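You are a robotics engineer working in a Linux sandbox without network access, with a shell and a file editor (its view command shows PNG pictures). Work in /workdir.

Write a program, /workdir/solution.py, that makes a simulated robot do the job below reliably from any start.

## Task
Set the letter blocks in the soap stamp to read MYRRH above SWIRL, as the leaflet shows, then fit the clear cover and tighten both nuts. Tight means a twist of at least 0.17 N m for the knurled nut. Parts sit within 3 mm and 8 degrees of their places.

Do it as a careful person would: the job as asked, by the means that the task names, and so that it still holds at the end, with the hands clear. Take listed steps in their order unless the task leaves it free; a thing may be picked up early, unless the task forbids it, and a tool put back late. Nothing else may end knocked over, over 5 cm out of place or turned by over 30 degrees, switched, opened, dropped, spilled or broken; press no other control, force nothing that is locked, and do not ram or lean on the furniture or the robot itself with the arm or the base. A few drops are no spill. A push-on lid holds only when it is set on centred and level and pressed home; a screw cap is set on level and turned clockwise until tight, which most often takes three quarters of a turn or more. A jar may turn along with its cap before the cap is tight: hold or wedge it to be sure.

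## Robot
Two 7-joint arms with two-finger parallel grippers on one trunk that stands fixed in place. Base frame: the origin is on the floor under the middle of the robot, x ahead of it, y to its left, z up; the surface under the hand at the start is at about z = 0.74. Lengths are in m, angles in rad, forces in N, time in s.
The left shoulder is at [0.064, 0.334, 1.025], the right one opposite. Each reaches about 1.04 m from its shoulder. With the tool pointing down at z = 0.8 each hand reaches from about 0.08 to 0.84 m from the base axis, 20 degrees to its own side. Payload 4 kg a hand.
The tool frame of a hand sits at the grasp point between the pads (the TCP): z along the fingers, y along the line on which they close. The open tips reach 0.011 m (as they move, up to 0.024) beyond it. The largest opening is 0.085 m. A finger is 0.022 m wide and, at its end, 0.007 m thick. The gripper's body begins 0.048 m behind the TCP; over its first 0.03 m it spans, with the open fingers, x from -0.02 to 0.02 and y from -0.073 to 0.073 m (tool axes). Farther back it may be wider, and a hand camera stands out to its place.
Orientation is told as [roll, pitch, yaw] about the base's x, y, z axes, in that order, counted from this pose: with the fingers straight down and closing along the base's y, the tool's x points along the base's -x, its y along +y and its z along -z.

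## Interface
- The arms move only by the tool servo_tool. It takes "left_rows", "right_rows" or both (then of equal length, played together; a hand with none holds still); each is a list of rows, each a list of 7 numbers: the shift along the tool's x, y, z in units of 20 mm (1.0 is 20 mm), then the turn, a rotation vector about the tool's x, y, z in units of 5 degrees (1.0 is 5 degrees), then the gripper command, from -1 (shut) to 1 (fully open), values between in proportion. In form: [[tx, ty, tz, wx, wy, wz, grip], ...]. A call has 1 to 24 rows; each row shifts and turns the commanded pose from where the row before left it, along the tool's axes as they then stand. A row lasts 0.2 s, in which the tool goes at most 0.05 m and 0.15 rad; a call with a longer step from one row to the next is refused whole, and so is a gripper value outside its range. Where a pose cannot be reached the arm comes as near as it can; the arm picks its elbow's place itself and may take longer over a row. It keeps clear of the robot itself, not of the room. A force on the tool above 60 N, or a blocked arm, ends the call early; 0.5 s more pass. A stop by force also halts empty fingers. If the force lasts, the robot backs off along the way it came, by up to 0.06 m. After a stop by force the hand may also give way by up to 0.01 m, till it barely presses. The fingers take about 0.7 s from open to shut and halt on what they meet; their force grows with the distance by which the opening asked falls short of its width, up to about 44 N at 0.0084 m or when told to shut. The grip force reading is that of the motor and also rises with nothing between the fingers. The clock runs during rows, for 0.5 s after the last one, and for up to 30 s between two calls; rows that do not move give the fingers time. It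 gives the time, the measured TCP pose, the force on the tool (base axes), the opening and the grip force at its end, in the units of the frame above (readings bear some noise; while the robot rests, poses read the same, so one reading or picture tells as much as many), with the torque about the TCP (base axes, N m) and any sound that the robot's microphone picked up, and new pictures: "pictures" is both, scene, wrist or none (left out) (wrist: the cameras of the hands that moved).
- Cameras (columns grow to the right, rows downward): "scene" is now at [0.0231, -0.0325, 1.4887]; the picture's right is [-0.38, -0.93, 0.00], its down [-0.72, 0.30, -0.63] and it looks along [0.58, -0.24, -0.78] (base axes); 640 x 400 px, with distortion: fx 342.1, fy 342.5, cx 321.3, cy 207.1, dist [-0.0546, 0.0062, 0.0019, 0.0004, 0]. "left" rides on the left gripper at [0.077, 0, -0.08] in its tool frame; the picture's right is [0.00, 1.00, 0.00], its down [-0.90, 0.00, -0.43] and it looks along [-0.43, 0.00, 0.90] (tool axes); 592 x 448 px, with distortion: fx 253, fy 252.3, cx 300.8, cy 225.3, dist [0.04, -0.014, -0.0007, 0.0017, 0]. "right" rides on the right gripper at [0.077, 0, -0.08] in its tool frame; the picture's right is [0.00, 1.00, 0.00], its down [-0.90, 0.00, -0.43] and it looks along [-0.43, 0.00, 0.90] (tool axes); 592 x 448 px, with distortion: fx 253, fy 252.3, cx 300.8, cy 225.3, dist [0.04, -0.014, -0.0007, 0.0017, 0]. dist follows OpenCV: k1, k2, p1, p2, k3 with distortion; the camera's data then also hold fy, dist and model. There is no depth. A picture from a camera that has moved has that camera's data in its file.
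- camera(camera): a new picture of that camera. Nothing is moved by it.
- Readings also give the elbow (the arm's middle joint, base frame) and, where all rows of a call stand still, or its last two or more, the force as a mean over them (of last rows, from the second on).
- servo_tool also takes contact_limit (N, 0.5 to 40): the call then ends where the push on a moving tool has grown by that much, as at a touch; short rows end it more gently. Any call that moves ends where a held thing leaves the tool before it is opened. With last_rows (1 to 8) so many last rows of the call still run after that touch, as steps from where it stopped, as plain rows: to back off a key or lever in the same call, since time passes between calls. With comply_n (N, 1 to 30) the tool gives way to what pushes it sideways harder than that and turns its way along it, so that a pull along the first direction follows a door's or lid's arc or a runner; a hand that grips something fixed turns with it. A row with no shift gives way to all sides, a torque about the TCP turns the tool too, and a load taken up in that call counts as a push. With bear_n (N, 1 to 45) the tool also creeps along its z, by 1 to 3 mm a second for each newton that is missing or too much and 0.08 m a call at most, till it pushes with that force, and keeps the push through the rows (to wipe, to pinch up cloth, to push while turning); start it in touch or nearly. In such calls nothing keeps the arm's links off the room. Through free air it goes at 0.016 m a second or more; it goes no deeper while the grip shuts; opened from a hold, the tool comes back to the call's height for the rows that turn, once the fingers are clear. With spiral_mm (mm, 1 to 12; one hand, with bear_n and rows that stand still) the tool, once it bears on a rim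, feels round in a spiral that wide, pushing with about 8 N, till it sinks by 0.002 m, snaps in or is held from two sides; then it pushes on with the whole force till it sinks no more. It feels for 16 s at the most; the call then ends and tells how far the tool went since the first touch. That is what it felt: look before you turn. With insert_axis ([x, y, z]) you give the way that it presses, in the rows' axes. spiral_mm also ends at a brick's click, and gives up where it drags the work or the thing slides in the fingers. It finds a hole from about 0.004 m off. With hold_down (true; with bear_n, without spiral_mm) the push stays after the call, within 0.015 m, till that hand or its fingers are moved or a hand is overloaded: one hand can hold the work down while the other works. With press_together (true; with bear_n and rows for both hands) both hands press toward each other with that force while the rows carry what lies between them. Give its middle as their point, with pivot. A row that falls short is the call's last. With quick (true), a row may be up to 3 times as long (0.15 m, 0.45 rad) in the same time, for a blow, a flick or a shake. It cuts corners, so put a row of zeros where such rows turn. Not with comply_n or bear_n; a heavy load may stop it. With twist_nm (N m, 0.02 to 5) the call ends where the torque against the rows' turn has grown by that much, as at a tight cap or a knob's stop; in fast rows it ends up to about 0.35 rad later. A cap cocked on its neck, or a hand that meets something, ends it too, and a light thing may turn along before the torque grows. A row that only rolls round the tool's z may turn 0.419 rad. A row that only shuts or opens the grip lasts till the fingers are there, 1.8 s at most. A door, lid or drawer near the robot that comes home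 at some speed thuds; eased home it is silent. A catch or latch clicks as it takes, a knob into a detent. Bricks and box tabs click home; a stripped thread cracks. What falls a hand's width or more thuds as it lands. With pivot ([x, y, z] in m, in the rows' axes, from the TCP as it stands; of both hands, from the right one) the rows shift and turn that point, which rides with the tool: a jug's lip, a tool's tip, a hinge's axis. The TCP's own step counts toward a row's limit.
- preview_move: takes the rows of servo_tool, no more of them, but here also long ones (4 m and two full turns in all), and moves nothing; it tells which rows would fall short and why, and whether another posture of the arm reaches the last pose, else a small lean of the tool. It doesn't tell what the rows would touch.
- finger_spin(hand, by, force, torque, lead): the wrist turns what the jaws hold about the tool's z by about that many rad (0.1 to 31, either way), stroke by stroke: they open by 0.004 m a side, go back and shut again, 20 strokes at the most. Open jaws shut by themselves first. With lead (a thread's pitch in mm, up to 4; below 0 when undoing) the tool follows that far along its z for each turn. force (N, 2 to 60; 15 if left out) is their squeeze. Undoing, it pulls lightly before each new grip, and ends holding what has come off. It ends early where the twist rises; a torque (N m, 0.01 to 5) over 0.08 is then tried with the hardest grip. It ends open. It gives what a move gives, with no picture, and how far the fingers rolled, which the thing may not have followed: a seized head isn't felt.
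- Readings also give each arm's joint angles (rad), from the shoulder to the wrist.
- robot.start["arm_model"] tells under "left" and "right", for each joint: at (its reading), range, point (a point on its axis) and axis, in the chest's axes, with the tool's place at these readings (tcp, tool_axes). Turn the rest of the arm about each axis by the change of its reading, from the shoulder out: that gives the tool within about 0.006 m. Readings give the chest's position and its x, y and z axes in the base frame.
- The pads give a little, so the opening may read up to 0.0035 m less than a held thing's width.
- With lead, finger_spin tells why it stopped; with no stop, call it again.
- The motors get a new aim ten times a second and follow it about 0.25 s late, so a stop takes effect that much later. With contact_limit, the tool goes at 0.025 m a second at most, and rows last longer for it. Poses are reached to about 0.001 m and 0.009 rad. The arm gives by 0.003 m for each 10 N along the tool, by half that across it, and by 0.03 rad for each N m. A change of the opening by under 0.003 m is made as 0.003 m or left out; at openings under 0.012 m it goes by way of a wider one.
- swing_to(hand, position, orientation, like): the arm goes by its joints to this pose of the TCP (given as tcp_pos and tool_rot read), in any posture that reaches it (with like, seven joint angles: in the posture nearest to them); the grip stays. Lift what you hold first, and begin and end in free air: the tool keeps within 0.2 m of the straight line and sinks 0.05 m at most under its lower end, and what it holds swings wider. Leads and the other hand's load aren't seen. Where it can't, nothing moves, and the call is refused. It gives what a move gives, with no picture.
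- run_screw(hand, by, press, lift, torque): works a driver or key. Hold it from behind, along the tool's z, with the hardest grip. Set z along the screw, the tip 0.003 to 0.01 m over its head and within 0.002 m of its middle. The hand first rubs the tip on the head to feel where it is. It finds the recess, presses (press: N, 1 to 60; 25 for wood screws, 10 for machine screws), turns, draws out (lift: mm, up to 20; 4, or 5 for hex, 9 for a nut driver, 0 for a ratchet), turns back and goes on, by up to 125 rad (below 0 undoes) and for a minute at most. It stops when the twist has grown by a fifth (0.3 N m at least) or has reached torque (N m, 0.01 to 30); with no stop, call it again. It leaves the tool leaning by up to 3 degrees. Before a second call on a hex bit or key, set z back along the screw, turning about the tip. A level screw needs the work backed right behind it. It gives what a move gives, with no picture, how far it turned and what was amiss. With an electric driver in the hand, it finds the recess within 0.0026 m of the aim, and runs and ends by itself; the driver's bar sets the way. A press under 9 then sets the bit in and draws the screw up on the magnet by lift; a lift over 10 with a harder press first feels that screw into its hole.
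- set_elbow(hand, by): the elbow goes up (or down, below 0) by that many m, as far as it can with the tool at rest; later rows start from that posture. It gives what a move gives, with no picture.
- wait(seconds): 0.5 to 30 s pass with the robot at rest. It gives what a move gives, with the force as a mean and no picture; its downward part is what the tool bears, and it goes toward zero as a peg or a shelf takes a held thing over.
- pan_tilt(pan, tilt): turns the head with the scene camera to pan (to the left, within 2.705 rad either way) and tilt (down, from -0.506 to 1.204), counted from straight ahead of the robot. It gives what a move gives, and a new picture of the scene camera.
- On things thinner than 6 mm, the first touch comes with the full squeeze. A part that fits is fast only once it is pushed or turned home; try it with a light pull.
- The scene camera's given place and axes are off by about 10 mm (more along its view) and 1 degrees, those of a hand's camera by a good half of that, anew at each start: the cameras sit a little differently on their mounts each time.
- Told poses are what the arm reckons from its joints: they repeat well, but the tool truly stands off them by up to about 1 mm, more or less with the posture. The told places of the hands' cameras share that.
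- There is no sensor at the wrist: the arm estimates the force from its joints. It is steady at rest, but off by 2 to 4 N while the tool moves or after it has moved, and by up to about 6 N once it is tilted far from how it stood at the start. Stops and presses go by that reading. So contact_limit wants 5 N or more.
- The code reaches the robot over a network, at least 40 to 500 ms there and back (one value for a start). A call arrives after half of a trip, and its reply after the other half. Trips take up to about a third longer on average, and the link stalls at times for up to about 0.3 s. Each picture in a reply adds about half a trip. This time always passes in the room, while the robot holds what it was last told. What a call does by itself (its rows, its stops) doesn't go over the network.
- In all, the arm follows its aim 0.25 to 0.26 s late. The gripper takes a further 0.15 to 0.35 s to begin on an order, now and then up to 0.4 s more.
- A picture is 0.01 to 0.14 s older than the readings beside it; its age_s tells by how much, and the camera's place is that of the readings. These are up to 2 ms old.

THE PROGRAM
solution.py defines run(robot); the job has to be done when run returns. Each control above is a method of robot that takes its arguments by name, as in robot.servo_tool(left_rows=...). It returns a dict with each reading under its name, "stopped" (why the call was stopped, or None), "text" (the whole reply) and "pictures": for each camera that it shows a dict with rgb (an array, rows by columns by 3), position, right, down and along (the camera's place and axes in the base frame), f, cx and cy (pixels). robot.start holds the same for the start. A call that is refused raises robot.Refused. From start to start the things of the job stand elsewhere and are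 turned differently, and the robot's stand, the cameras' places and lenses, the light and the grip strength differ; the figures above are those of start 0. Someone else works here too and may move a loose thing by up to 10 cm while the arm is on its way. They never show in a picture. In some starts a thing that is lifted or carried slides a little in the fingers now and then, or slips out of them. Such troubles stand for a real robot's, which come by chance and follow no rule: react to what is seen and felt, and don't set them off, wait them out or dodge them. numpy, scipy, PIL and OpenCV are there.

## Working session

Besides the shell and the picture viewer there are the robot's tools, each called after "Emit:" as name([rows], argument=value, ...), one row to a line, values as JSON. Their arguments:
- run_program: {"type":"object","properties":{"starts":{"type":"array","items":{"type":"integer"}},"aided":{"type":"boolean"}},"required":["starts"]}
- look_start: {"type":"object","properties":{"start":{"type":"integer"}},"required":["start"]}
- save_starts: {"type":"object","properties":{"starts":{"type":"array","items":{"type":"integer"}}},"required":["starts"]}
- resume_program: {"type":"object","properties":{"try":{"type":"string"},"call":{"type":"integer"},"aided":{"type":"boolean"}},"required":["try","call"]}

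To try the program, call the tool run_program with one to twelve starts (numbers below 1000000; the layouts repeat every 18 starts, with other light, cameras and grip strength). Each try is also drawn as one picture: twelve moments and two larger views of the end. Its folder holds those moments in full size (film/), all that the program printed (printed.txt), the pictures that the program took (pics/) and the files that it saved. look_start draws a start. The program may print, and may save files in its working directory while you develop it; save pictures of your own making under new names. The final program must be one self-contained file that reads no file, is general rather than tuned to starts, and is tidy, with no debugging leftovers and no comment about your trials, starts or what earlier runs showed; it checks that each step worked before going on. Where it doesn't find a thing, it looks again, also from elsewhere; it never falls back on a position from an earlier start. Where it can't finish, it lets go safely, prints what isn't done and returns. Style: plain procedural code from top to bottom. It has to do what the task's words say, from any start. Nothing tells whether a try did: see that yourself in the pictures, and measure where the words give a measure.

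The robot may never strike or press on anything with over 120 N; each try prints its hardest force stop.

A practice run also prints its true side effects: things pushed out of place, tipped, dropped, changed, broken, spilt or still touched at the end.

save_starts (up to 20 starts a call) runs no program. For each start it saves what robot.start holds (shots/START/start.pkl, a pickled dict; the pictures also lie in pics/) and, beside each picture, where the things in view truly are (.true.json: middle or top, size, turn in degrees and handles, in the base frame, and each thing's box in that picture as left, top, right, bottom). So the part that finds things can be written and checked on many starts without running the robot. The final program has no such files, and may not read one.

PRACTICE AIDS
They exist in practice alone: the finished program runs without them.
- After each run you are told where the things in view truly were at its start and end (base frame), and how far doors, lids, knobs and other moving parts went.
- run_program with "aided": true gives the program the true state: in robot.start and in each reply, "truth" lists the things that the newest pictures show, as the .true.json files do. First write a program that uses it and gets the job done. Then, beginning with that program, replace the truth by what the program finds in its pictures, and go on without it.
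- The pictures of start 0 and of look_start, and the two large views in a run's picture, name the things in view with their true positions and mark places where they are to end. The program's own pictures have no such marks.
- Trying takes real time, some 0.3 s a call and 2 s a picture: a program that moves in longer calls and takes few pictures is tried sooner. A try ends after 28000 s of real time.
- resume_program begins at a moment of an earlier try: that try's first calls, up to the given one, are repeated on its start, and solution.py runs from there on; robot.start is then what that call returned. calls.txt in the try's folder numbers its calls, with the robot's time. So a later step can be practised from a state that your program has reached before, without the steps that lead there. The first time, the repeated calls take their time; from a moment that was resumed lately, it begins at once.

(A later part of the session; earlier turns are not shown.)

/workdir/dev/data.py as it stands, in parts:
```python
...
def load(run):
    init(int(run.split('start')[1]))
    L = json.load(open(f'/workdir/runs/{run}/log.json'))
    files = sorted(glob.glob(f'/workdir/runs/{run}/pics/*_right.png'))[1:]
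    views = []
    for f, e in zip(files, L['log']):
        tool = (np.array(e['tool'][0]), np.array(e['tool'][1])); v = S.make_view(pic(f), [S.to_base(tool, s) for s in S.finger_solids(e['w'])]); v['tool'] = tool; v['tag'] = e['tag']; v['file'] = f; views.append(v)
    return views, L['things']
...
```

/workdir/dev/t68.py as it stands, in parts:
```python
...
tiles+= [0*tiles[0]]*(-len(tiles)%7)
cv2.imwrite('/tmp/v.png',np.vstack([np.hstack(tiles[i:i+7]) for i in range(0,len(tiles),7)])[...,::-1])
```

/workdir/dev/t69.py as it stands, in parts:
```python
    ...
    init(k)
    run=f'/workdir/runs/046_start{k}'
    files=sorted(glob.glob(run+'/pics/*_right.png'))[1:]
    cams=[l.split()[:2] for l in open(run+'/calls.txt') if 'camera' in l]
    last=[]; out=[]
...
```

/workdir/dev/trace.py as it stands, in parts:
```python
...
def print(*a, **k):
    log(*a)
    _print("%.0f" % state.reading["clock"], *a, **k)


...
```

Emit:
run_program(starts=[90011,90012,222223,222224,720015,720016,13990,13996,558001,558005,900021,900026])

```text
start 90011: the program ran to its end; ended at 1078 s after 341 calls; force stops 0; side effects: none; picture: runs/047_start90011/film.png
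truly, at the start (base frame, m): stamp body middle [0.588, -0.3, 0.768], turned -90.0 degrees; letter m block middle [0.744, -0.122, 0.754], turned 21.0 degrees; letter y block middle [0.787, -0.312, 0.754], turned 67.0 degrees; letter r block middle [0.648, -0.295, 0.754], turned -9.0 degrees; letter r block middle [0.481, -0.298, 0.754], turned 63.0 degrees; letter h block middle [0.472, -0.091, 0.754], turned 177.0 degrees; letter s block middle [0.751, -0.474, 0.754], turned 2.0 degrees; letter w block middle [0.55, -0.621, 0.754], turned -32.0 degrees; letter i block middle [0.547, -0.46, 0.754], turned -147.0 degrees; letter r block middle [0.796, -0.252, 0.754], turned 152.0 degrees; letter l block middle [0.505, -0.181, 0.754], turned 100.0 degrees; stamp cover middle [0.713, -0.3, 0.755], turned -87.0 degrees; knurled nut middle [0.784, -0.167, 0.748], turned -74.0 degrees; knurled nut middle [0.552, -0.407, 0.748], turned -43.0 degrees; letter u block middle [0.61, -0.482, 0.759], turned -90.0 degrees; letter t block middle [0.61, -0.436, 0.759], turned -90.0 degrees
truly, at the end (base frame, m): stamp body middle [0.385, -0.22, 0.768], turned -90.0 degrees; letter m block middle [0.403, -0.187, 0.76], turned -90.0 degrees; letter y block middle [0.402, -0.203, 0.76], turned -90.0 degrees; letter r block middle [0.403, -0.219, 0.76], turned -90.0 degrees; letter r block middle [0.403, -0.236, 0.76], turned -91.0 degrees; letter h block middle [0.403, -0.252, 0.76], turned -90.0 degrees; letter s block middle [0.367, -0.187, 0.76], turned -90.0 degrees; letter w block middle [0.367, -0.203, 0.76], turned -90.0 degrees; letter i block middle [0.367, -0.22, 0.76], turned -90.0 degrees; letter r block middle [0.367, -0.236, 0.76], turned -90.0 degrees; letter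 l block middle [0.366, -0.252, 0.76], turned -90.0 degrees; stamp cover middle [0.385, -0.22, 0.79], turned -90.0 degrees; knurled nut middle [0.385, -0.278, 0.791], turned 101.0 degrees; knurled nut middle [0.385, -0.162, 0.791], turned -47.0 degrees; spacer ring middle [0.546, 0.17, 0.745], turned -90.0 degrees; letter t block middle [0.61, -0.436, 0.759], turned -90.0 degrees
Done: the stamp reads MYRRH above SWIRL, the cover is on and both nuts are tight.

start 90012: the program ran to its end; ended at 1243 s after 363 calls; force stops 0; side effects: none; picture: runs/047_start90012/film.png
truly, at the start (base frame, m): stamp body middle [0.437, -0.246, 0.768], turned 141.0 degrees; letter m block middle [0.46, -0.078, 0.754], turned 164.0 degrees; letter y block middle [0.591, -0.595, 0.754], turned 87.0 degrees; letter r block middle [0.609, -0.167, 0.754], turned 164.0 degrees; letter r block middle [0.571, -0.637, 0.754], turned -77.0 degrees; letter h block middle [0.521, 0.076, 0.754], turned -120.0 degrees; letter s block middle [0.464, -0.543, 0.754], turned 67.0 degrees; letter w block middle [0.488, -0.348, 0.754], turned -166.0 degrees; letter i block middle [0.682, -0.173, 0.754], turned 156.0 degrees; letter r block middle [0.666, -0.463, 0.754], turned 66.0 degrees; letter l block middle [0.513, -0.093, 0.754], turned 15.0 degrees; stamp cover middle [0.64, -0.26, 0.755], turned 18.0 degrees; knurled nut middle [0.691, -0.116, 0.748], turned 64.0 degrees; knurled nut middle [0.713, -0.447, 0.748], turned -63.0 degrees; letter n block middle [0.56, -0.068, 0.759], turned -90.0 degrees; letter o block middle [0.56, -0.114, 0.759], turned -90.0 degrees
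truly, at the end (base frame, m): stamp body middle [0.385, -0.219, 0.768], turned -90.0 degrees; letter m block middle [0.403, -0.186, 0.76], turned -90.0 degrees; letter y block middle [0.403, -0.203, 0.76], turned -90.0 degrees; letter r block middle [0.403, -0.219, 0.76], turned -90.0 degrees; letter r block middle [0.367, -0.236, 0.76], turned -91.0 degrees; letter h block middle [0.403, -0.252, 0.76], turned -90.0 degrees; letter s block middle [0.367, -0.186, 0.76], turned -91.0 degrees; letter w block middle [0.367, -0.203, 0.76], turned -90.0 degrees; letter i block middle [0.367, -0.219, 0.76], turned -90.0 degrees; letter r block middle [0.403, -0.236, 0.76], turned -90.0 degrees; letter l block middle [0.367, -0.252, 0.76], turned -90.0 degrees; stamp cover middle [0.385, -0.219, 0.79], turned 90.0 degrees; knurled nut middle [0.385, -0.161, 0.791], turned 63.0 degrees; knurled nut middle [0.385, -0.277, 0.791], turned 106.0 degrees; spacer ring middle [0.496, 0.22, 0.745], turned -90.0 degrees; letter u block middle [0.56, -0.432, 0.759], turned -90.0 degrees
Trying again to set H in socket 5: the fingers did not close on the part as they should.
Trying again to set H in socket 5: the part slipped out of the fingers.
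Trying again to set R in socket 9: the part slipped out of the fingers.
Done: the stamp reads MYRRH above SWIRL, the cover is on and both nuts are tight.

start 222223: the program ran to its end; ended at 1049 s after 305 calls; force stops 0; side effects: none; picture: runs/047_start222223/film.png
truly, at the start (base frame, m): stamp body middle [0.435, -0.223, 0.768], turned -132.0 degrees; letter m block middle [0.747, -0.009, 0.754], turned -26.0 degrees; letter y block middle [0.461, -0.469, 0.754], turned 32.0 degrees; letter r block middle [0.494, -0.345, 0.754], turned 176.0 degrees; letter r block middle [0.721, -0.457, 0.754], turned -68.0 degrees; letter h block middle [0.791, -0.002, 0.754], turned -150.0 degrees; letter s block middle [0.635, -0.587, 0.754], turned -60.0 degrees; letter w block middle [0.494, -0.533, 0.754], turned -146.0 degrees; letter i block middle [0.537, -0.287, 0.754], turned 15.0 degrees; letter r block middle [0.496, -0.062, 0.754], turned -61.0 degrees; letter l block middle [0.708, -0.033, 0.754], turned -131.0 degrees; stamp cover middle [0.637, -0.244, 0.755], turned 47.0 degrees; knurled nut middle [0.421, -0.059, 0.748], turned 130.0 degrees; knurled nut middle [0.692, -0.37, 0.748], turned 115.0 degrees; letter u block middle [0.56, -0.432, 0.759], turned -90.0 degrees; letter n block middle [0.56, -0.068, 0.759], turned -90.0 degrees
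truly, at the end (base frame, m): stamp body middle [0.385, -0.219, 0.768], turned -90.0 degrees; letter m block middle [0.402, -0.186, 0.76], turned -90.0 degrees; letter y block middle [0.402, -0.203, 0.76], turned -90.0 degrees; letter r block middle [0.403, -0.219, 0.76], turned -90.0 degrees; letter r block middle [0.367, -0.235, 0.76], turned -90.0 degrees; letter h block middle [0.402, -0.252, 0.76], turned -90.0 degrees; letter s block middle [0.367, -0.186, 0.76], turned -90.0 degrees; letter w block middle [0.367, -0.203, 0.76], turned -90.0 degrees; letter i block middle [0.367, -0.219, 0.76], turned -90.0 degrees; letter r block middle [0.403, -0.236, 0.76], turned -90.0 degrees; letter l block middle [0.367, -0.252, 0.76], turned -90.0 degrees; stamp cover middle [0.385, -0.219, 0.79], turned 90.0 degrees; knurled nut middle [0.385, -0.161, 0.791], turned 130.0 degrees; knurled nut middle [0.385, -0.277, 0.791], turned -70.0 degrees; spacer ring middle [0.496, 0.22, 0.745], turned -90.0 degrees; letter u block middle [0.56, -0.432, 0.759], turned -90.0 degrees
Done: the stamp reads MYRRH above SWIRL, the cover is on and both nuts are tight.

start 222224: the program ran to its end; ended at 1541 s after 534 calls; force stops 0; side effects: none; picture: runs/047_start222224/film.png
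truly, at the start (base frame, m): stamp body middle [0.486, -0.232, 0.768], turned 51.0 degrees; letter m block middle [0.511, -0.337, 0.754], turned -25.0 degrees; letter y block middle [0.548, -0.359, 0.754], turned -12.0 degrees; letter r block middle [0.535, -0.455, 0.754], turned 54.0 degrees; letter r block middle [0.788, -0.598, 0.754], turned 171.0 degrees; letter h block middle [0.72, -0.244, 0.754], turned -160.0 degrees; letter s block middle [0.521, -0.616, 0.754], turned 53.0 degrees; letter w block middle [0.739, -0.674, 0.754], turned 23.0 degrees; letter i block middle [0.674, -0.009, 0.754], turned -65.0 degrees; letter r block middle [0.508, -0.671, 0.754], turned -128.0 degrees; letter l block middle [0.719, -0.07, 0.754], turned 8.0 degrees; stamp cover middle [0.669, -0.353, 0.755], turned 144.0 degrees; knurled nut middle [0.784, -0.382, 0.748], turned 73.0 degrees; knurled nut middle [0.729, -0.542, 0.748], turned -152.0 degrees; letter u block middle [0.61, -0.532, 0.759], turned -90.0 degrees; letter t block middle [0.61, -0.486, 0.759], turned -90.0 degrees
truly, at the end (base frame, m): stamp body middle [0.384, -0.219, 0.768], turned 90.0 degrees; letter m block middle [0.403, -0.186, 0.76], turned -90.0 degrees; letter y block middle [0.403, -0.202, 0.76], turned -90.0 degrees; letter r block middle [0.402, -0.219, 0.76], turned -90.0 degrees; letter r block middle [0.366, -0.235, 0.76], turned -90.0 degrees; letter h block middle [0.402, -0.252, 0.76], turned -90.0 degrees; letter s block middle [0.366, -0.185, 0.76], turned -90.0 degrees; letter w block middle [0.366, -0.202, 0.76], turned -90.0 degrees; letter i block middle [0.366, -0.219, 0.76], turned -90.0 degrees; letter r block middle [0.403, -0.235, 0.76], turned -90.0 degrees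; letter l block middle [0.366, -0.252, 0.76], turned -91.0 degrees; stamp cover middle [0.384, -0.219, 0.79], turned -90.0 degrees; knurled nut middle [0.385, -0.161, 0.791], turned 100.0 degrees; knurled nut middle [0.384, -0.277, 0.791], turned 21.0 degrees; letter t block middle [0.61, -0.486, 0.759], turned -90.0 degrees; dowelled rail middle [0.628, 0.27, 0.799], turned -90.0 degrees
Trying again to set S in socket 6: the part slipped out of the fingers.
Trying again to set I in socket 8: the fingers did not close on the part as they should.
Trying again to set R in socket 9: the part slipped out of the fingers.
Trying again to set R in socket 9: the hand did not get to the part.
Trying again to set R in socket 9: the hand did not get to the part.
Trying again to set R in socket 9: the part slipped out of the fingers.
Trying again to set L in socket 10: the part slipped out of the fingers.
Done: the stamp reads MYRRH above SWIRL, the cover is on and both nuts are tight.

start 720015: the program ran to its end; ended at 981 s after 295 calls; force stops 0; side effects: none; picture: runs/047_start720015/film.png
truly, at the start (base frame, m): stamp body middle [0.542, -0.356, 0.768], turned -90.0 degrees; letter m block middle [0.669, -0.123, 0.754], turned 48.0 degrees; letter y block middle [0.711, -0.476, 0.754], turned 41.0 degrees; letter r block middle [0.68, -0.523, 0.754], turned 160.0 degrees; letter r block middle [0.387, -0.523, 0.754], turned 113.0 degrees; letter h block middle [0.724, -0.257, 0.754], turned -167.0 degrees; letter s block middle [0.592, -0.716, 0.754], turned 133.0 degrees; letter w block middle [0.447, -0.271, 0.754], turned -153.0 degrees; letter i block middle [0.406, -0.252, 0.754], turned -141.0 degrees; letter r block middle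 [0.409, -0.307, 0.754], turned -176.0 degrees; letter l block middle [0.505, -0.204, 0.754], turned -22.0 degrees; stamp cover middle [0.65, -0.325, 0.755], turned -85.0 degrees; knurled nut middle [0.432, -0.177, 0.748], turned 157.0 degrees; knurled nut middle [0.432, -0.541, 0.748], turned -165.0 degrees; letter n block middle [0.56, -0.168, 0.759], turned -90.0 degrees; letter a block middle [0.616, -0.076, 0.759], turned -90.0 degrees
truly, at the end (base frame, m): stamp body middle [0.386, -0.221, 0.768], turned -90.0 degrees; letter m block middle [0.404, -0.187, 0.76], turned -90.0 degrees; letter y block middle [0.404, -0.204, 0.76], turned -90.0 degrees; letter r block middle [0.404, -0.237, 0.76], turned -90.0 degrees; letter r block middle [0.368, -0.237, 0.76], turned -90.0 degrees; letter h block middle [0.404, -0.253, 0.76], turned -90.0 degrees; letter s block middle [0.368, -0.188, 0.76], turned -90.0 degrees; letter w block middle [0.368, -0.204, 0.76], turned -90.0 degrees; letter i block middle [0.368, -0.221, 0.76], turned -90.0 degrees; letter r block middle [0.404, -0.221, 0.76], turned -90.0 degrees; letter l block middle [0.368, -0.254, 0.76], turned -90.0 degrees; stamp cover middle [0.387, -0.221, 0.79], turned -90.0 degrees; knurled nut middle [0.386, -0.163, 0.791], turned 128.0 degrees; knurled nut middle [0.386, -0.279, 0.791], turned 16.0 degrees; letter t block middle [0.56, -0.486, 0.759], turned -90.0 degrees; dowelled rail middle [0.578, 0.27, 0.799], turned -90.0 degrees
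Trying again to set R in socket 9: the fingers did not close on the part as they should.
Done: the stamp reads MYRRH above SWIRL, the cover is on and both nuts are tight.

start 720016: the program ran to its end; ended at 1161 s after 327 calls; force stops 0; side effects: none; picture: runs/047_start720016/film.png
truly, at the start (base frame, m): stamp body middle [0.579, -0.259, 0.768], turned -97.0 degrees; letter m block middle [0.551, -0.098, 0.754], turned 48.0 degrees; letter y block middle [0.558, -0.477, 0.754], turned 76.0 degrees; letter r block middle [0.635, -0.613, 0.754], turned 110.0 degrees; letter r block middle [0.477, -0.304, 0.754], turned -29.0 degrees; letter h block middle [0.721, -0.014, 0.754], turned 82.0 degrees; letter s block middle [0.487, -0.486, 0.754], turned 84.0 degrees; letter w block middle [0.425, -0.351, 0.754], turned -106.0 degrees; letter i block middle [0.751, -0.457, 0.754], turned 85.0 degrees; letter r block middle [0.497, -0.233, 0.754], turned 162.0 degrees; letter l block middle [0.738, -0.053, 0.754], turned -167.0 degrees; stamp cover middle [0.714, -0.26, 0.755], turned -94.0 degrees; knurled nut middle [0.739, -0.121, 0.748], turned -96.0 degrees; knurled nut middle [0.685, -0.606, 0.748], turned -66.0 degrees; letter n block middle [0.61, -0.068, 0.759], turned -90.0 degrees; letter o block middle [0.61, -0.114, 0.759], turned -90.0 degrees
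truly, at the end (base frame, m): stamp body middle [0.385, -0.22, 0.768], turned -90.0 degrees; letter m block middle [0.403, -0.187, 0.76], turned -90.0 degrees; letter y block middle [0.403, -0.204, 0.76], turned -90.0 degrees; letter r block middle [0.367, -0.237, 0.76], turned -90.0 degrees; letter r block middle [0.403, -0.22, 0.76], turned -90.0 degrees; letter h block middle [0.403, -0.253, 0.76], turned -90.0 degrees; letter s block middle [0.367, -0.187, 0.76], turned -90.0 degrees; letter w block middle [0.367, -0.204, 0.76], turned -90.0 degrees; letter i block middle [0.367, -0.22, 0.76], turned -90.0 degrees; letter r block middle [0.403, -0.237, 0.76], turned -90.0 degrees; letter l block middle [0.367, -0.253, 0.76], turned -90.0 degrees; stamp cover middle [0.385, -0.22, 0.79], turned -90.0 degrees; knurled nut middle [0.385, -0.162, 0.791], turned -96.0 degrees; knurled nut middle [0.385, -0.278, 0.791], turned 115.0 degrees; spacer ring middle [0.546, 0.22, 0.745], turned -90.0 degrees; letter u block middle [0.61, -0.432, 0.759], turned -90.0 degrees
Trying again to set R in socket 3: the fingers did not close on the part as they should.
Done: the stamp reads MYRRH above SWIRL, the cover is on and both nuts are tight.

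start 13990: the program ran to its end; ended at 1319 s after 443 calls; force stops 0; side effects: none; picture: runs/047_start13990/film.png
truly, at the start (base frame, m): stamp body middle [0.538, -0.408, 0.768], turned -90.0 degrees; letter m block middle [0.421, -0.211, 0.754], turned -12.0 degrees; letter y block middle [0.456, -0.539, 0.754], turned -124.0 degrees; letter r block middle [0.405, -0.727, 0.754], turned -15.0 degrees; letter r block middle [0.454, -0.432, 0.754], turned -84.0 degrees; letter h block middle [0.697, -0.243, 0.754], turned -39.0 degrees; letter s block middle [0.532, -0.719, 0.749], turned -57.0 degrees; letter w block middle [0.672, -0.638, 0.754], turned -43.0 degrees; letter i block middle [0.471, -0.111, 0.754], turned -46.0 degrees; letter r block middle [0.724, -0.668, 0.754], turned -72.0 degrees; letter l block middle [0.431, -0.322, 0.754], turned -95.0 degrees; stamp cover middle [0.646, -0.403, 0.755], turned -92.0 degrees; knurled nut middle [0.634, -0.054, 0.748], turned -70.0 degrees; knurled nut middle [0.689, -0.709, 0.748], turned -101.0 degrees; letter u block middle [0.548, -0.578, 0.759], turned -93.0 degrees; letter t block middle [0.551, -0.532, 0.759], turned -93.0 degrees
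truly, at the end (base frame, m): stamp body middle [0.385, -0.221, 0.768], turned -90.0 degrees; letter m block middle [0.403, -0.189, 0.76], turned -90.0 degrees; letter y block middle [0.403, -0.205, 0.76], turned -90.0 degrees; letter r block middle [0.367, -0.238, 0.76], turned -90.0 degrees; letter r block middle [0.403, -0.222, 0.76], turned -90.0 degrees; letter h block middle [0.403, -0.254, 0.76], turned -90.0 degrees; letter s block middle [0.367, -0.189, 0.76], turned -90.0 degrees; letter w block middle [0.367, -0.205, 0.76], turned -90.0 degrees; letter i block middle [0.367, -0.221, 0.76], turned -90.0 degrees; letter r block middle [0.403, -0.238, 0.76], turned -90.0 degrees; letter l block middle [0.367, -0.255, 0.76], turned -90.0 degrees; stamp cover middle [0.385, -0.222, 0.79], turned -90.0 degrees; knurled nut middle [0.385, -0.163, 0.791], turned -76.0 degrees; knurled nut middle [0.385, -0.279, 0.791], turned 135.0 degrees; dish slat middle [0.508, 0.42, 0.744], turned -88.0 degrees; letter t block middle [0.551, -0.532, 0.759], turned -93.0 degrees
Trying again to set Y in socket 2: the part slipped out of the fingers.
Trying again to set R in socket 9: the part slipped out of the fingers.
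Trying again to fit the cover: the part slipped out of the fingers.
Trying again to fit the cover: the fingers met something on their way down.
Trying again to fit the cover: the fingers met something on their way down.
Done: the stamp reads MYRRH above SWIRL, the cover is on and both nuts are tight.

start 13996: the program ran to its end; ended at 1195 s after 371 calls; force stops 0; side effects: none; picture: runs/047_start13996/film.png
truly, at the start (base frame, m): stamp body middle [0.668, -0.226, 0.768], turned -85.0 degrees; letter m block middle [0.661, 0.082, 0.754], turned -22.0 degrees; letter y block middle [0.573, -0.256, 0.754], turned 165.0 degrees; letter r block middle [0.84, -0.175, 0.754], turned -127.0 degrees; letter r block middle [0.553, -0.171, 0.754], turned 179.0 degrees; letter h block middle [0.529, 0.062, 0.754], turned -170.0 degrees; letter s block middle [0.602, -0.425, 0.754], turned 49.0 degrees; letter w block middle [0.544, -0.463, 0.754], turned 46.0 degrees; letter i block middle [0.655, -0.337, 0.754], turned -153.0 degrees; letter l block middle [0.773, -0.082, 0.754], turned -64.0 degrees; stamp cover middle [0.763, -0.25, 0.755], turned -87.0 degrees; knurled nut middle [0.476, -0.057, 0.748], turned 168.0 degrees; knurled nut middle [0.847, -0.096, 0.748], turned -94.0 degrees; letter t block middle [0.66, -0.386, 0.759], turned -90.0 degrees; letter u block middle [0.66, -0.432, 0.759], turned -90.0 degrees; letter n block middle [0.66, -0.068, 0.759], turned -90.0 degrees
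truly, at the end (base frame, m): stamp body middle [0.387, -0.219, 0.768], turned -89.0 degrees; letter m block middle [0.404, -0.186, 0.76], turned -89.0 degrees; letter y block middle [0.404, -0.202, 0.76], turned -89.0 degrees; letter r block middle [0.405, -0.235, 0.76], turned -89.0 degrees; letter r block middle [0.404, -0.219, 0.76], turned -89.0 degrees; letter h block middle [0.405, -0.252, 0.76], turned -90.0 degrees; letter s block middle [0.368, -0.186, 0.76], turned -90.0 degrees; letter w block middle [0.369, -0.203, 0.76], turned -89.0 degrees; letter i block middle [0.369, -0.22, 0.76], turned -89.0 degrees; letter r block middle [0.369, -0.236, 0.76], turned -89.0 degrees; letter l block middle [0.369, -0.252, 0.76], turned -88.0 degrees; stamp cover middle [0.387, -0.219, 0.79], turned -89.0 degrees; knurled nut middle [0.386, -0.161, 0.791], turned 162.0 degrees; knurled nut middle [0.387, -0.277, 0.791], turned 81.0 degrees; fresh bar of swirled soap middle [0.12, -0.646, 0.966], turned 180.0 degrees; spacer ring middle [0.596, 0.22, 0.745], turned -90.0 degrees
Trying again to set H in socket 5: the part slipped out of the fingers.
Done: the stamp reads MYRRH above SWIRL, the cover is on and both nuts are tight.

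start 558001: the program ran to its end; ended at 1162 s after 351 calls; force stops 0; side effects: none; picture: runs/047_start558001/film.png
truly, at the start (base frame, m): stamp body middle [0.468, -0.24, 0.768], turned 95.0 degrees; letter m block middle [0.56, -0.121, 0.754], turned 136.0 degrees; letter y block middle [0.685, -0.684, 0.754], turned 77.0 degrees; letter r block middle [0.719, -0.559, 0.754], turned -5.0 degrees; letter r block middle [0.601, -0.336, 0.754], turned -168.0 degrees; letter h block middle [0.73, -0.046, 0.754], turned 128.0 degrees; letter s block middle [0.822, -0.54, 0.754], turned 93.0 degrees; letter w block middle [0.533, -0.379, 0.754], turned 51.0 degrees; letter i block middle [0.759, -0.182, 0.754], turned -97.0 degrees; letter r block middle [0.534, -0.561, 0.754], turned -149.0 degrees; letter l block middle [0.758, -0.117, 0.754], turned 105.0 degrees; stamp cover middle [0.705, -0.277, 0.755], turned -1.0 degrees; knurled nut middle [0.731, -0.402, 0.748], turned -133.0 degrees; knurled nut middle [0.513, -0.61, 0.748], turned -62.0 degrees; letter u block middle [0.61, -0.482, 0.759], turned -90.0 degrees; letter t block middle [0.61, -0.436, 0.759], turned -90.0 degrees
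truly, at the end (base frame, m): stamp body middle [0.385, -0.219, 0.768], turned 90.0 degrees; letter m block middle [0.403, -0.187, 0.76], turned -90.0 degrees; letter y block middle [0.403, -0.203, 0.76], turned -90.0 degrees; letter r block middle [0.367, -0.236, 0.76], turned -90.0 degrees; letter r block middle [0.403, -0.22, 0.76], turned -89.0 degrees; letter h block middle [0.403, -0.253, 0.76], turned -90.0 degrees; letter s block middle [0.367, -0.187, 0.76], turned -90.0 degrees; letter w block middle [0.367, -0.203, 0.76], turned -90.0 degrees; letter i block middle [0.367, -0.22, 0.76], turned -90.0 degrees; letter r block middle [0.403, -0.236, 0.76], turned -90.0 degrees; letter l block middle [0.367, -0.252, 0.76], turned -90.0 degrees; stamp cover middle [0.386, -0.22, 0.79], turned -90.0 degrees; knurled nut middle [0.385, -0.161, 0.791], turned -134.0 degrees; knurled nut middle [0.385, -0.277, 0.791], turned 116.0 degrees; spacer ring middle [0.546, 0.17, 0.745], turned -90.0 degrees; letter t block middle [0.61, -0.436, 0.759], turned -90.0 degrees
Done: the stamp reads MYRRH above SWIRL, the cover is on and both nuts are tight.

start 558005: the program ran to its end; ended at 1088 s after 334 calls; force stops 0; side effects: none; picture: runs/047_start558005/film.png
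truly, at the start (base frame, m): stamp body middle [0.617, -0.432, 0.768], turned -21.0 degrees; letter m block middle [0.5, -0.124, 0.754], turned 118.0 degrees; letter y block middle [0.478, -0.671, 0.754], turned 57.0 degrees; letter r block middle [0.782, -0.546, 0.754], turned -7.0 degrees; letter r block middle [0.751, -0.375, 0.754], turned -14.0 degrees; letter h block middle [0.726, -0.268, 0.754], turned -163.0 degrees; letter s block middle [0.565, -0.749, 0.754], turned 135.0 degrees; letter w block middle [0.703, -0.755, 0.754], turned 6.0 degrees; letter i block middle [0.768, -0.284, 0.754], turned 131.0 degrees; letter r block middle [0.445, -0.362, 0.754], turned -34.0 degrees; letter l block middle [0.609, -0.041, 0.754], turned 79.0 degrees; stamp cover middle [0.426, -0.221, 0.755], turned -25.0 degrees; knurled nut middle [0.555, -0.035, 0.748], turned -35.0 degrees; knurled nut middle [0.451, -0.552, 0.748], turned -102.0 degrees; letter u block middle [0.61, -0.582, 0.759], turned -90.0 degrees; letter t block middle [0.61, -0.536, 0.759], turned -90.0 degrees
truly, at the end (base frame, m): stamp body middle [0.387, -0.22, 0.768], turned 90.0 degrees; letter m block middle [0.405, -0.187, 0.76], turned -90.0 degrees; letter y block middle [0.405, -0.204, 0.76], turned -90.0 degrees; letter r block middle [0.369, -0.237, 0.76], turned -90.0 degrees; letter r block middle [0.405, -0.221, 0.76], turned -90.0 degrees; letter h block middle [0.405, -0.254, 0.76], turned -90.0 degrees; letter s block middle [0.369, -0.187, 0.76], turned -90.0 degrees; letter w block middle [0.369, -0.204, 0.76], turned -90.0 degrees; letter i block middle [0.369, -0.22, 0.76], turned -90.0 degrees; letter r block middle [0.405, -0.237, 0.76], turned -90.0 degrees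; letter l block middle [0.369, -0.253, 0.76], turned -90.0 degrees; stamp cover middle [0.387, -0.22, 0.79], turned 90.0 degrees; knurled nut middle [0.387, -0.162, 0.791], turned -43.0 degrees; knurled nut middle [0.387, -0.278, 0.791], turned 78.0 degrees; dish slat middle [0.558, 0.42, 0.744], turned -88.0 degrees; letter t block middle [0.61, -0.536, 0.759], turned -90.0 degrees
Trying again to set S in socket 6: the fingers did not close on the part as they should.
Done: the stamp reads MYRRH above SWIRL, the cover is on and both nuts are tight.

start 900021: the program ran to its end; ended at 1214 s after 335 calls; force stops 0; side effects: none; picture: runs/047_start900021/film.png
truly, at the start (base frame, m): stamp body middle [0.478, -0.341, 0.768], turned 89.0 degrees; letter m block middle [0.711, -0.241, 0.754], turned 90.0 degrees; letter y block middle [0.677, -0.639, 0.754], turned 177.0 degrees; letter r block middle [0.45, -0.615, 0.754], turned 135.0 degrees; letter r block middle [0.711, -0.487, 0.754], turned 169.0 degrees; letter h block middle [0.467, -0.233, 0.754], turned 122.0 degrees; letter s block middle [0.736, -0.632, 0.754], turned 83.0 degrees; letter w block middle [0.427, -0.449, 0.754], turned 57.0 degrees; letter i block middle [0.698, -0.087, 0.754], turned 127.0 degrees; letter r block middle [0.386, -0.454, 0.754], turned -163.0 degrees; letter l block middle [0.372, -0.146, 0.754], turned 140.0 degrees; stamp cover middle [0.646, -0.36, 0.755], turned -88.0 degrees; knurled nut middle [0.408, -0.091, 0.748], turned 178.0 degrees; knurled nut middle [0.796, -0.586, 0.748], turned -83.0 degrees; letter u block middle [0.56, -0.532, 0.759], turned -90.0 degrees; letter t block middle [0.56, -0.486, 0.759], turned -90.0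 degrees
truly, at the end (base frame, m): stamp body middle [0.386, -0.22, 0.768], turned 90.0 degrees; letter m block middle [0.404, -0.187, 0.76], turned -90.0 degrees; letter y block middle [0.404, -0.204, 0.76], turned -90.0 degrees; letter r block middle [0.404, -0.237, 0.76], turned -91.0 degrees; letter r block middle [0.368, -0.236, 0.76], turned -91.0 degrees; letter h block middle [0.404, -0.253, 0.76], turned -90.0 degrees; letter s block middle [0.368, -0.187, 0.76], turned -90.0 degrees; letter w block middle [0.368, -0.203, 0.76], turned -91.0 degrees; letter i block middle [0.368, -0.22, 0.76], turned -90.0 degrees; letter r block middle [0.404, -0.22, 0.76], turned -90.0 degrees; letter l block middle [0.368, -0.253, 0.76], turned -91.0 degrees; stamp cover middle [0.386, -0.22, 0.79], turned -90.0 degrees; knurled nut middle [0.386, -0.162, 0.791], turned 171.0 degrees; knurled nut middle [0.386, -0.278, 0.791], turned 126.0 degrees; letter t block middle [0.56, -0.486, 0.759], turned -90.0 degrees; dowelled rail middle [0.578, 0.27, 0.799], turned -90.0 degrees
Done: the stamp reads MYRRH above SWIRL, the cover is on and both nuts are tight.

start 900026: the program ran to its end; ended at 1048 s after 319 calls; force stops 0; side effects: none; picture: runs/047_start900026/film.png
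truly, at the start (base frame, m): stamp body middle [0.599, -0.263, 0.768], turned -95.0 degrees; letter m block middle [0.752, -0.098, 0.754], turned 63.0 degrees; letter y block middle [0.413, -0.401, 0.754], turned -148.0 degrees; letter r block middle [0.751, -0.468, 0.754], turned -76.0 degrees; letter r block middle [0.518, -0.375, 0.754], turned -79.0 degrees; letter h block middle [0.739, -0.422, 0.754], turned -157.0 degrees; letter s block middle [0.482, -0.503, 0.754], turned -69.0 degrees; letter w block middle [0.44, -0.551, 0.754], turned 148.0 degrees; letter i block middle [0.78, -0.273, 0.754], turned -31.0 degrees; letter r block middle [0.719, -0.523, 0.754], turned 36.0 degrees; letter l block middle [0.499, -0.007, 0.754], turned 5.0 degrees; stamp cover middle [0.706, -0.268, 0.755], turned -98.0 degrees; knurled nut middle [0.778, -0.224, 0.748], turned -108.0 degrees; knurled nut middle [0.492, -0.248, 0.748], turned -33.0 degrees; letter n block middle [0.61, -0.068, 0.759], turned -90.0 degrees; letter o block middle [0.61, -0.114, 0.759], turned -90.0 degrees
truly, at the end (base frame, m): stamp body middle [0.383, -0.219, 0.768], turned -90.0 degrees; letter m block middle [0.402, -0.187, 0.76], turned -90.0 degrees; letter y block middle [0.401, -0.203, 0.76], turned -91.0 degrees; letter r block middle [0.401, -0.236, 0.76], turned -90.0 degrees; letter r block middle [0.401, -0.219, 0.76], turned -90.0 degrees; letter h block middle [0.401, -0.252, 0.76], turned -90.0 degrees; letter s block middle [0.366, -0.186, 0.76], turned -90.0 degrees; letter w block middle [0.366, -0.203, 0.76], turned -90.0 degrees; letter i block middle [0.365, -0.219, 0.76], turned -90.0 degrees; letter r block middle [0.365, -0.235, 0.76], turned -90.0 degrees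; letter l block middle [0.366, -0.252, 0.76], turned -90.0 degrees; stamp cover middle [0.384, -0.219, 0.79], turned -90.0 degrees; knurled nut middle [0.383, -0.277, 0.791], turned 96.0 degrees; knurled nut middle [0.384, -0.161, 0.791], turned -40.0 degrees; spacer ring middle [0.546, 0.22, 0.745], turned -90.0 degrees; letter u block middle [0.61, -0.432, 0.759], turned -90.0 degrees
Done: the stamp reads MYRRH above SWIRL, the cover is on and both nuts are tight.
```

```bash
cd /workdir; cat runs/047_start222224/printed.txt; grep -v "camera$\|servo_tool$\|swing_to$\|finger_spin$" runs/047_start222224/calls.txt | head; awk '{printf "%s:%s:%s ", $1,$2,substr($4,1,2)}' runs/047_start222224/calls.txt | cut -c1-100; cat > dev/sheet.py <<'EOF'
"""sheet.py run t0 t1: the program's pictures of that time"""
import sys, glob, cv2, numpy as np
run='/workdir/runs/'+sys.argv[1]; t0,t1=map(float,sys.argv[2:4]); cols=int(sys.argv[4]) if len(sys.argv)>4 else 6
files=sorted(glob.glob(run+'/pics/*_right.png'))[1:]
cams=[l.split()[:2] for l in open(run+'/calls.txt') if 'camera' in l]
tiles=[]; w=1500//cols
for f,c in zip(files,cams):
    if t0<=float(c[1])<=t1:
        im=cv2.resize(cv2.imread(f)[:380],(w,w*380//592),interpolation=cv2.INTER_AREA); cv2.putText(im,c[0]+' '+c[1],(3,14),0,0.5,(0,0,255),2); tiles.append(im)
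tiles+=[0*tiles[0]]*(-len(tiles)%cols)
cv2.imwrite('/tmp/v.png',np.vstack([np.hstack(tiles[i:i+cols]) for i in range(0,len(tiles),cols)])); print(len(tiles))
EOF
python3 dev/sheet.py 047_start13990 640 800 5
```

```text
Trying again to set S in socket 6: the part slipped out of the fingers.
Trying again to set I in socket 8: the fingers did not close on the part as they should.
Trying again to set R in socket 9: the part slipped out of the fingers.
Trying again to set R in socket 9: the hand did not get to the part.
Trying again to set R in socket 9: the hand did not get to the part.
Trying again to set R in socket 9: the part slipped out of the fingers.
Trying again to set L in socket 10: the part slipped out of the fingers.
Done: the stamp reads MYRRH above SWIRL, the cover is on and both nuts are tight.
1:8.2:sw 2:14.5:sw 3:14.7:ca 4:17.3:sw 5:17.5:ca 6:20.6:sw 7:20.8:ca 8:23.2:sw 9:23.3:ca 10:25.7:sw 
10
```

View /tmp/v.png

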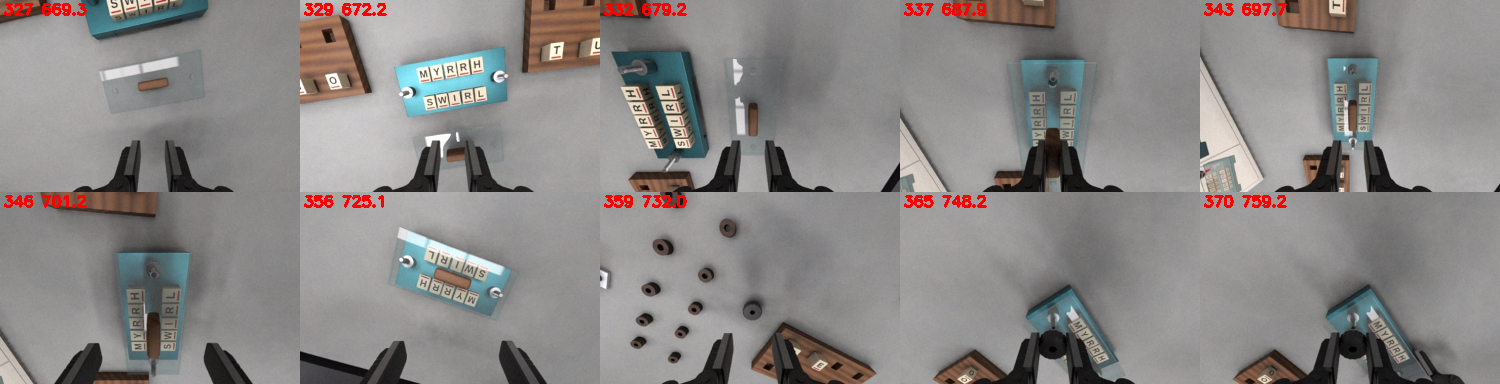

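```bash
cd /workdir; python3 dev/sheet.py 047_start13990 535 670 5
```

```text
20
```

View /tmp/v.png

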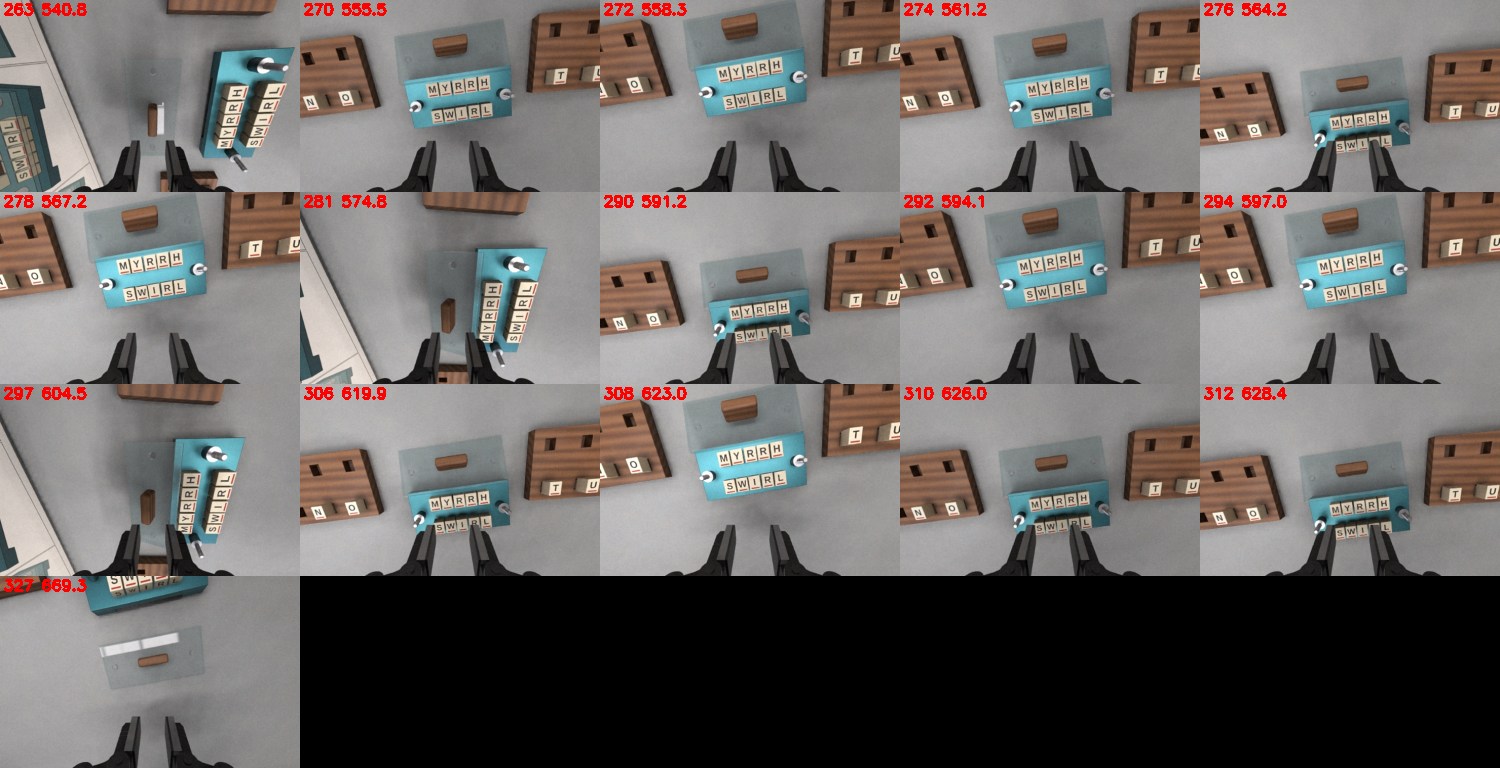

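```bash
cd /workdir; python3 dev/sheet.py 047_start222224 470 700 6; awk '$2>470 && $2<640 {printf "%s:%s:%s ", $1,$2,substr($4,1,2)}' runs/047_start222224/calls.txt
```

```text
18
230:471.7:se 231:473.6:se 232:474.9:se 233:478.8:se 234:480.1:se 235:481.4:se 236:483.2:sw 237:483.4:ca 238:486.9:sw 239:487.1:ca 240:489.3:sw 241:489.5:ca 242:493.1:sw 243:493.2:ca 244:495.2:se 245:498.2:sw 246:499.5:se 247:501.4:se 248:502.6:se 249:506.8:se 250:509.9:se 251:511.5:se 252:513.2:se 253:517.3:sw 254:517.5:ca 255:518.9:sw 256:519.1:ca 257:521.0:se 258:525.5:sw 259:531.2:sw 260:532.8:se 261:538.8:sw 262:543.2:sw 263:543.4:ca 264:546.6:sw 265:546.8:ca 266:549.0:sw 267:549.2:ca 268:552.3:sw 269:552.5:ca 270:554.8:se 271:559.3:sw 272:565.4:sw 273:566.5:se 274:572.6:sw 275:577.1:sw 276:577.3:ca 277:580.5:sw 278:580.7:ca 279:583.1:sw 280:583.3:ca 281:586.2:sw 282:586.4:ca 283:588.2:se 284:597.1:sw 285:598.4:se 286:600.3:se 287:601.6:se 288:605.1:se 289:606.9:sw 290:609.5:se 291:611.3:sw 292:614.1:se 293:615.8:sw 294:618.5:se 295:620.2:sw 296:623.3:se 297:626.4:se 298:627.6:se 299:629.3:se 300:637.0:sw 301:637.2:ca 302:638.8:sw 303:638.9:ca 
```

View /tmp/v.png

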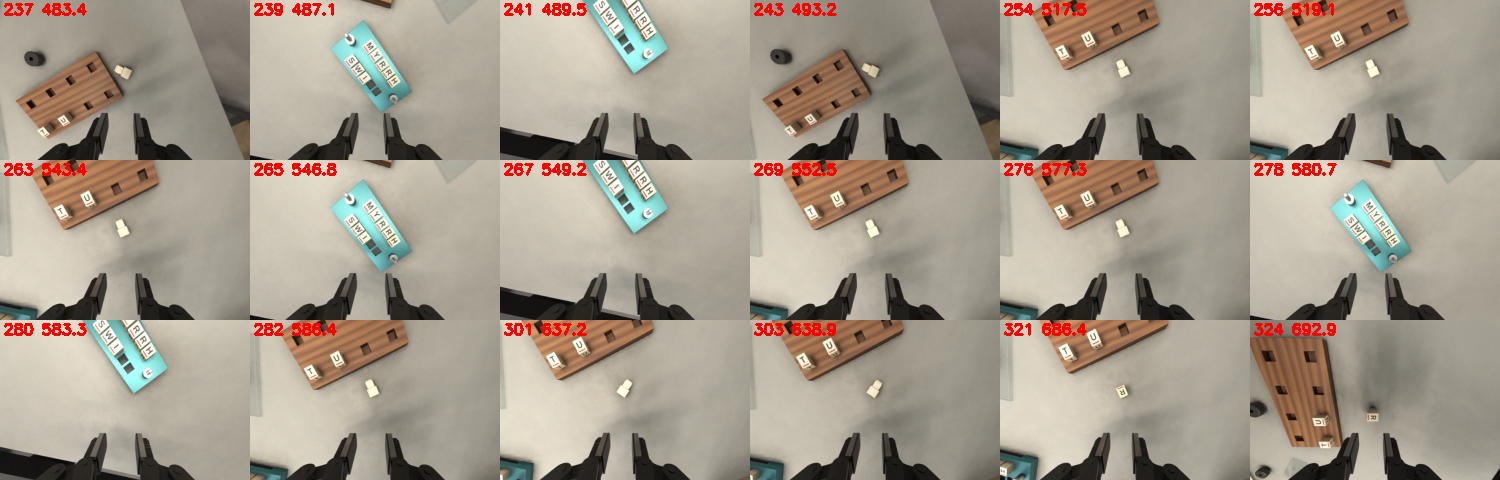

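```bash
cd /workdir; cmp solution.py dev/clean_046.py && cat > solution.py <<'EOF'
def run(robot):
    print(robot.start["text"][:1500])
    print(robot.start["stopped"])
EOF
```

```text
(no output)
```

Emit:
resume_program(try="047_start222224", call=259)

```text
start 222224: the program ran to its end; ended at 531 s after 0 calls; force stops 0; side effects: none; picture: runs/048_start222224/film.png
truly, at the start (base frame, m): stamp body middle [0.486, -0.232, 0.768], turned 51.0 degrees; letter m block middle [0.511, -0.337, 0.754], turned -25.0 degrees; letter y block middle [0.548, -0.359, 0.754], turned -12.0 degrees; letter r block middle [0.535, -0.455, 0.754], turned 54.0 degrees; letter r block middle [0.788, -0.598, 0.754], turned 171.0 degrees; letter h block middle [0.72, -0.244, 0.754], turned -160.0 degrees; letter s block middle [0.521, -0.616, 0.754], turned 53.0 degrees; letter w block middle [0.739, -0.674, 0.754], turned 23.0 degrees; letter i block middle [0.674, -0.009, 0.754], turned -65.0 degrees; letter r block middle [0.508, -0.671, 0.754], turned -128.0 degrees; letter l block middle [0.719, -0.07, 0.754], turned 8.0 degrees; stamp cover middle [0.669, -0.353, 0.755], turned 144.0 degrees; knurled nut middle [0.784, -0.382, 0.748], turned 73.0 degrees; knurled nut middle [0.729, -0.542, 0.748], turned -152.0 degrees; letter u block middle [0.61, -0.532, 0.759], turned -90.0 degrees; letter t block middle [0.61, -0.486, 0.759], turned -90.0 degrees
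truly, at the end (base frame, m): stamp body middle [0.485, -0.232, 0.768], turned 51.0 degrees; letter m block middle [0.519, -0.218, 0.76], turned -129.0 degrees; letter y block middle [0.509, -0.231, 0.76], turned -129.0 degrees; letter r block middle [0.498, -0.244, 0.76], turned -129.0 degrees; letter r block middle [0.551, -0.56, 0.747], turned 179.0 degrees; letter h block middle [0.477, -0.269, 0.76], turned -130.0 degrees; letter s block middle [0.492, -0.195, 0.76], turned -129.0 degrees; letter w block middle [0.481, -0.208, 0.76], turned -129.0 degrees; letter i block middle [0.47, -0.221, 0.76], turned -130.0 degrees; letter r block middle [0.488, -0.257, 0.76], turned -129.0 degrees; letter l block middle [0.719, -0.07, 0.754], turned 8.0 degrees; stamp cover middle [0.669, -0.353, 0.755], turned 144.0 degrees; knurled nut middle [0.784, -0.382, 0.748], turned 73.0 degrees; knurled nut middle [0.729, -0.542, 0.748], turned -152.0 degrees; letter u block middle [0.61, -0.532, 0.759], turned -90.0 degrees; letter t block middle [0.61, -0.486, 0.759], turned -90.0 degrees
clock: 531.2
left_tcp_pos: [0.3802, 0.3001, 1.0299]
left_tool_rot: [-0.002, 0.0, 3.142]
left_wrist_force: [0.0, -0.4, -1.6]
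left_torque: [-0.08, 0.0, -0.13]
left_width: 0.0853
left_grasp_force: 0.1
left_joint angles: [0.431, 0.052, 0.363, 1.862, -0.019, 1.229, -0.063]
left_elbow: [0.0848, 0.3249, 1.4452]
right_tcp_pos: [0.4605, -0.5345, 0.8373]
right_tool_rot: [-0.09, 0.871, -3.138]
right_wrist_force: [-0.2, 3.1, 1.8]
right_torque: [-0.31, 0.17, -0.17]
right_width: 0.026
right_grasp_force: 0.0
right_joint angles: [-0.349, 0.866, 0.873, 2.416, -1.897, 1.429, 2.737]
right_elbow: [0.3619, -0.4479, 1.2941]
the right wrist leant on something, up to 16 N
chest position: [0.0002, 0.0001, 1.0248]
chest axes: [[1.0, 0.0, -0.0001], [0.0, 1.0, -0.0001], [0.0001, 0.0001, 1.0]]
head pan, tilt: [-0.595, 0.923]
stops so far: 1
stopped (right hand): the arm was blocked (hand on something outside); the commanded pose is now the measured one
stopped (right hand): the arm was blocked (hand on something outside); the commanded pose is now the measured one
```

```bash
cd /workdir; cp dev/clean_046.py solution.py; ls runs/048_start222224/film | tail -4; python3 -c "
import cv2
im=cv2.imread('runs/048_start222224/film.png'); cv2.imwrite('/tmp/v.png', im[600:])"
```

```text
08_281s.png
09_352s.png
10_439s.png
11_531s.png
```

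View /tmp/v.png

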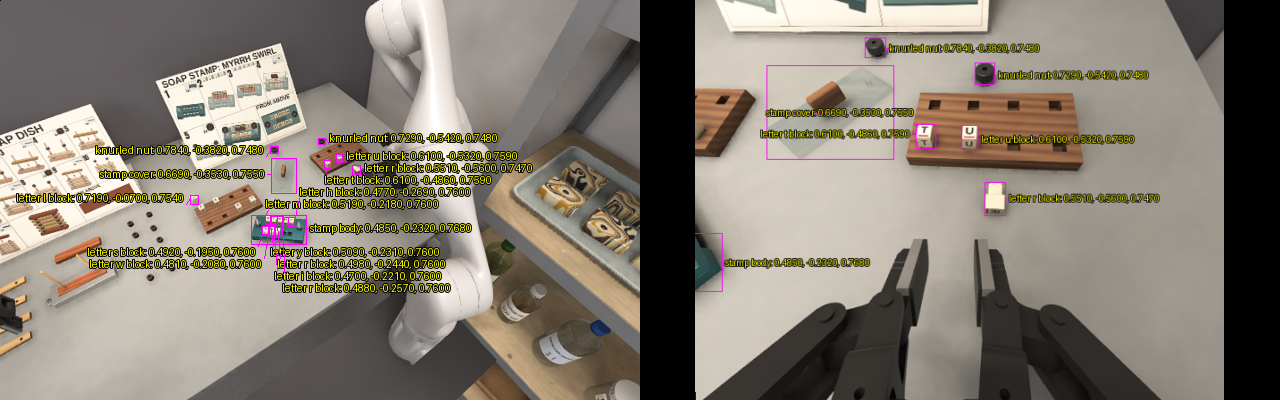

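```bash
cd /workdir; python3 - <<'EOF'
import json,glob,cv2,numpy as np
ims=[]
for k in range(18):
    fs=glob.glob(f'shots/{k}/**/*.true.json',recursive=True)
    out={}
    for f in fs:
        d=json.load(open(f)); d=d if isinstance(d,list) else d.get('things',d)
        for t in d:
            p=t.get('middle') or t.get('top')
            if p[0]<0.33 and p[1]<-0.4: out[t['name'][:14]]=np.round(p,3).tolist()
    print(k,out)
    if k in (0,2,4,5,7,10,14,16,17): 
        im=cv2.imread(glob.glob(f'shots/{k}/**/*scene.png',recursive=True)[0])[:,140:]; cv2.putText(im,str(k),(5,25),0,0.9,(0,0,255),2); ims.append(im)
cv2.imwrite('/tmp/v.png',np.vstack([np.hstack(ims[i:i+3]) for i in (0,3,6)]))
EOF
```

```text
Traceback (most recent call last):
  File "<stdin>", line 10, in <module>
TypeError: 'NoneType' object is not subscriptable
```

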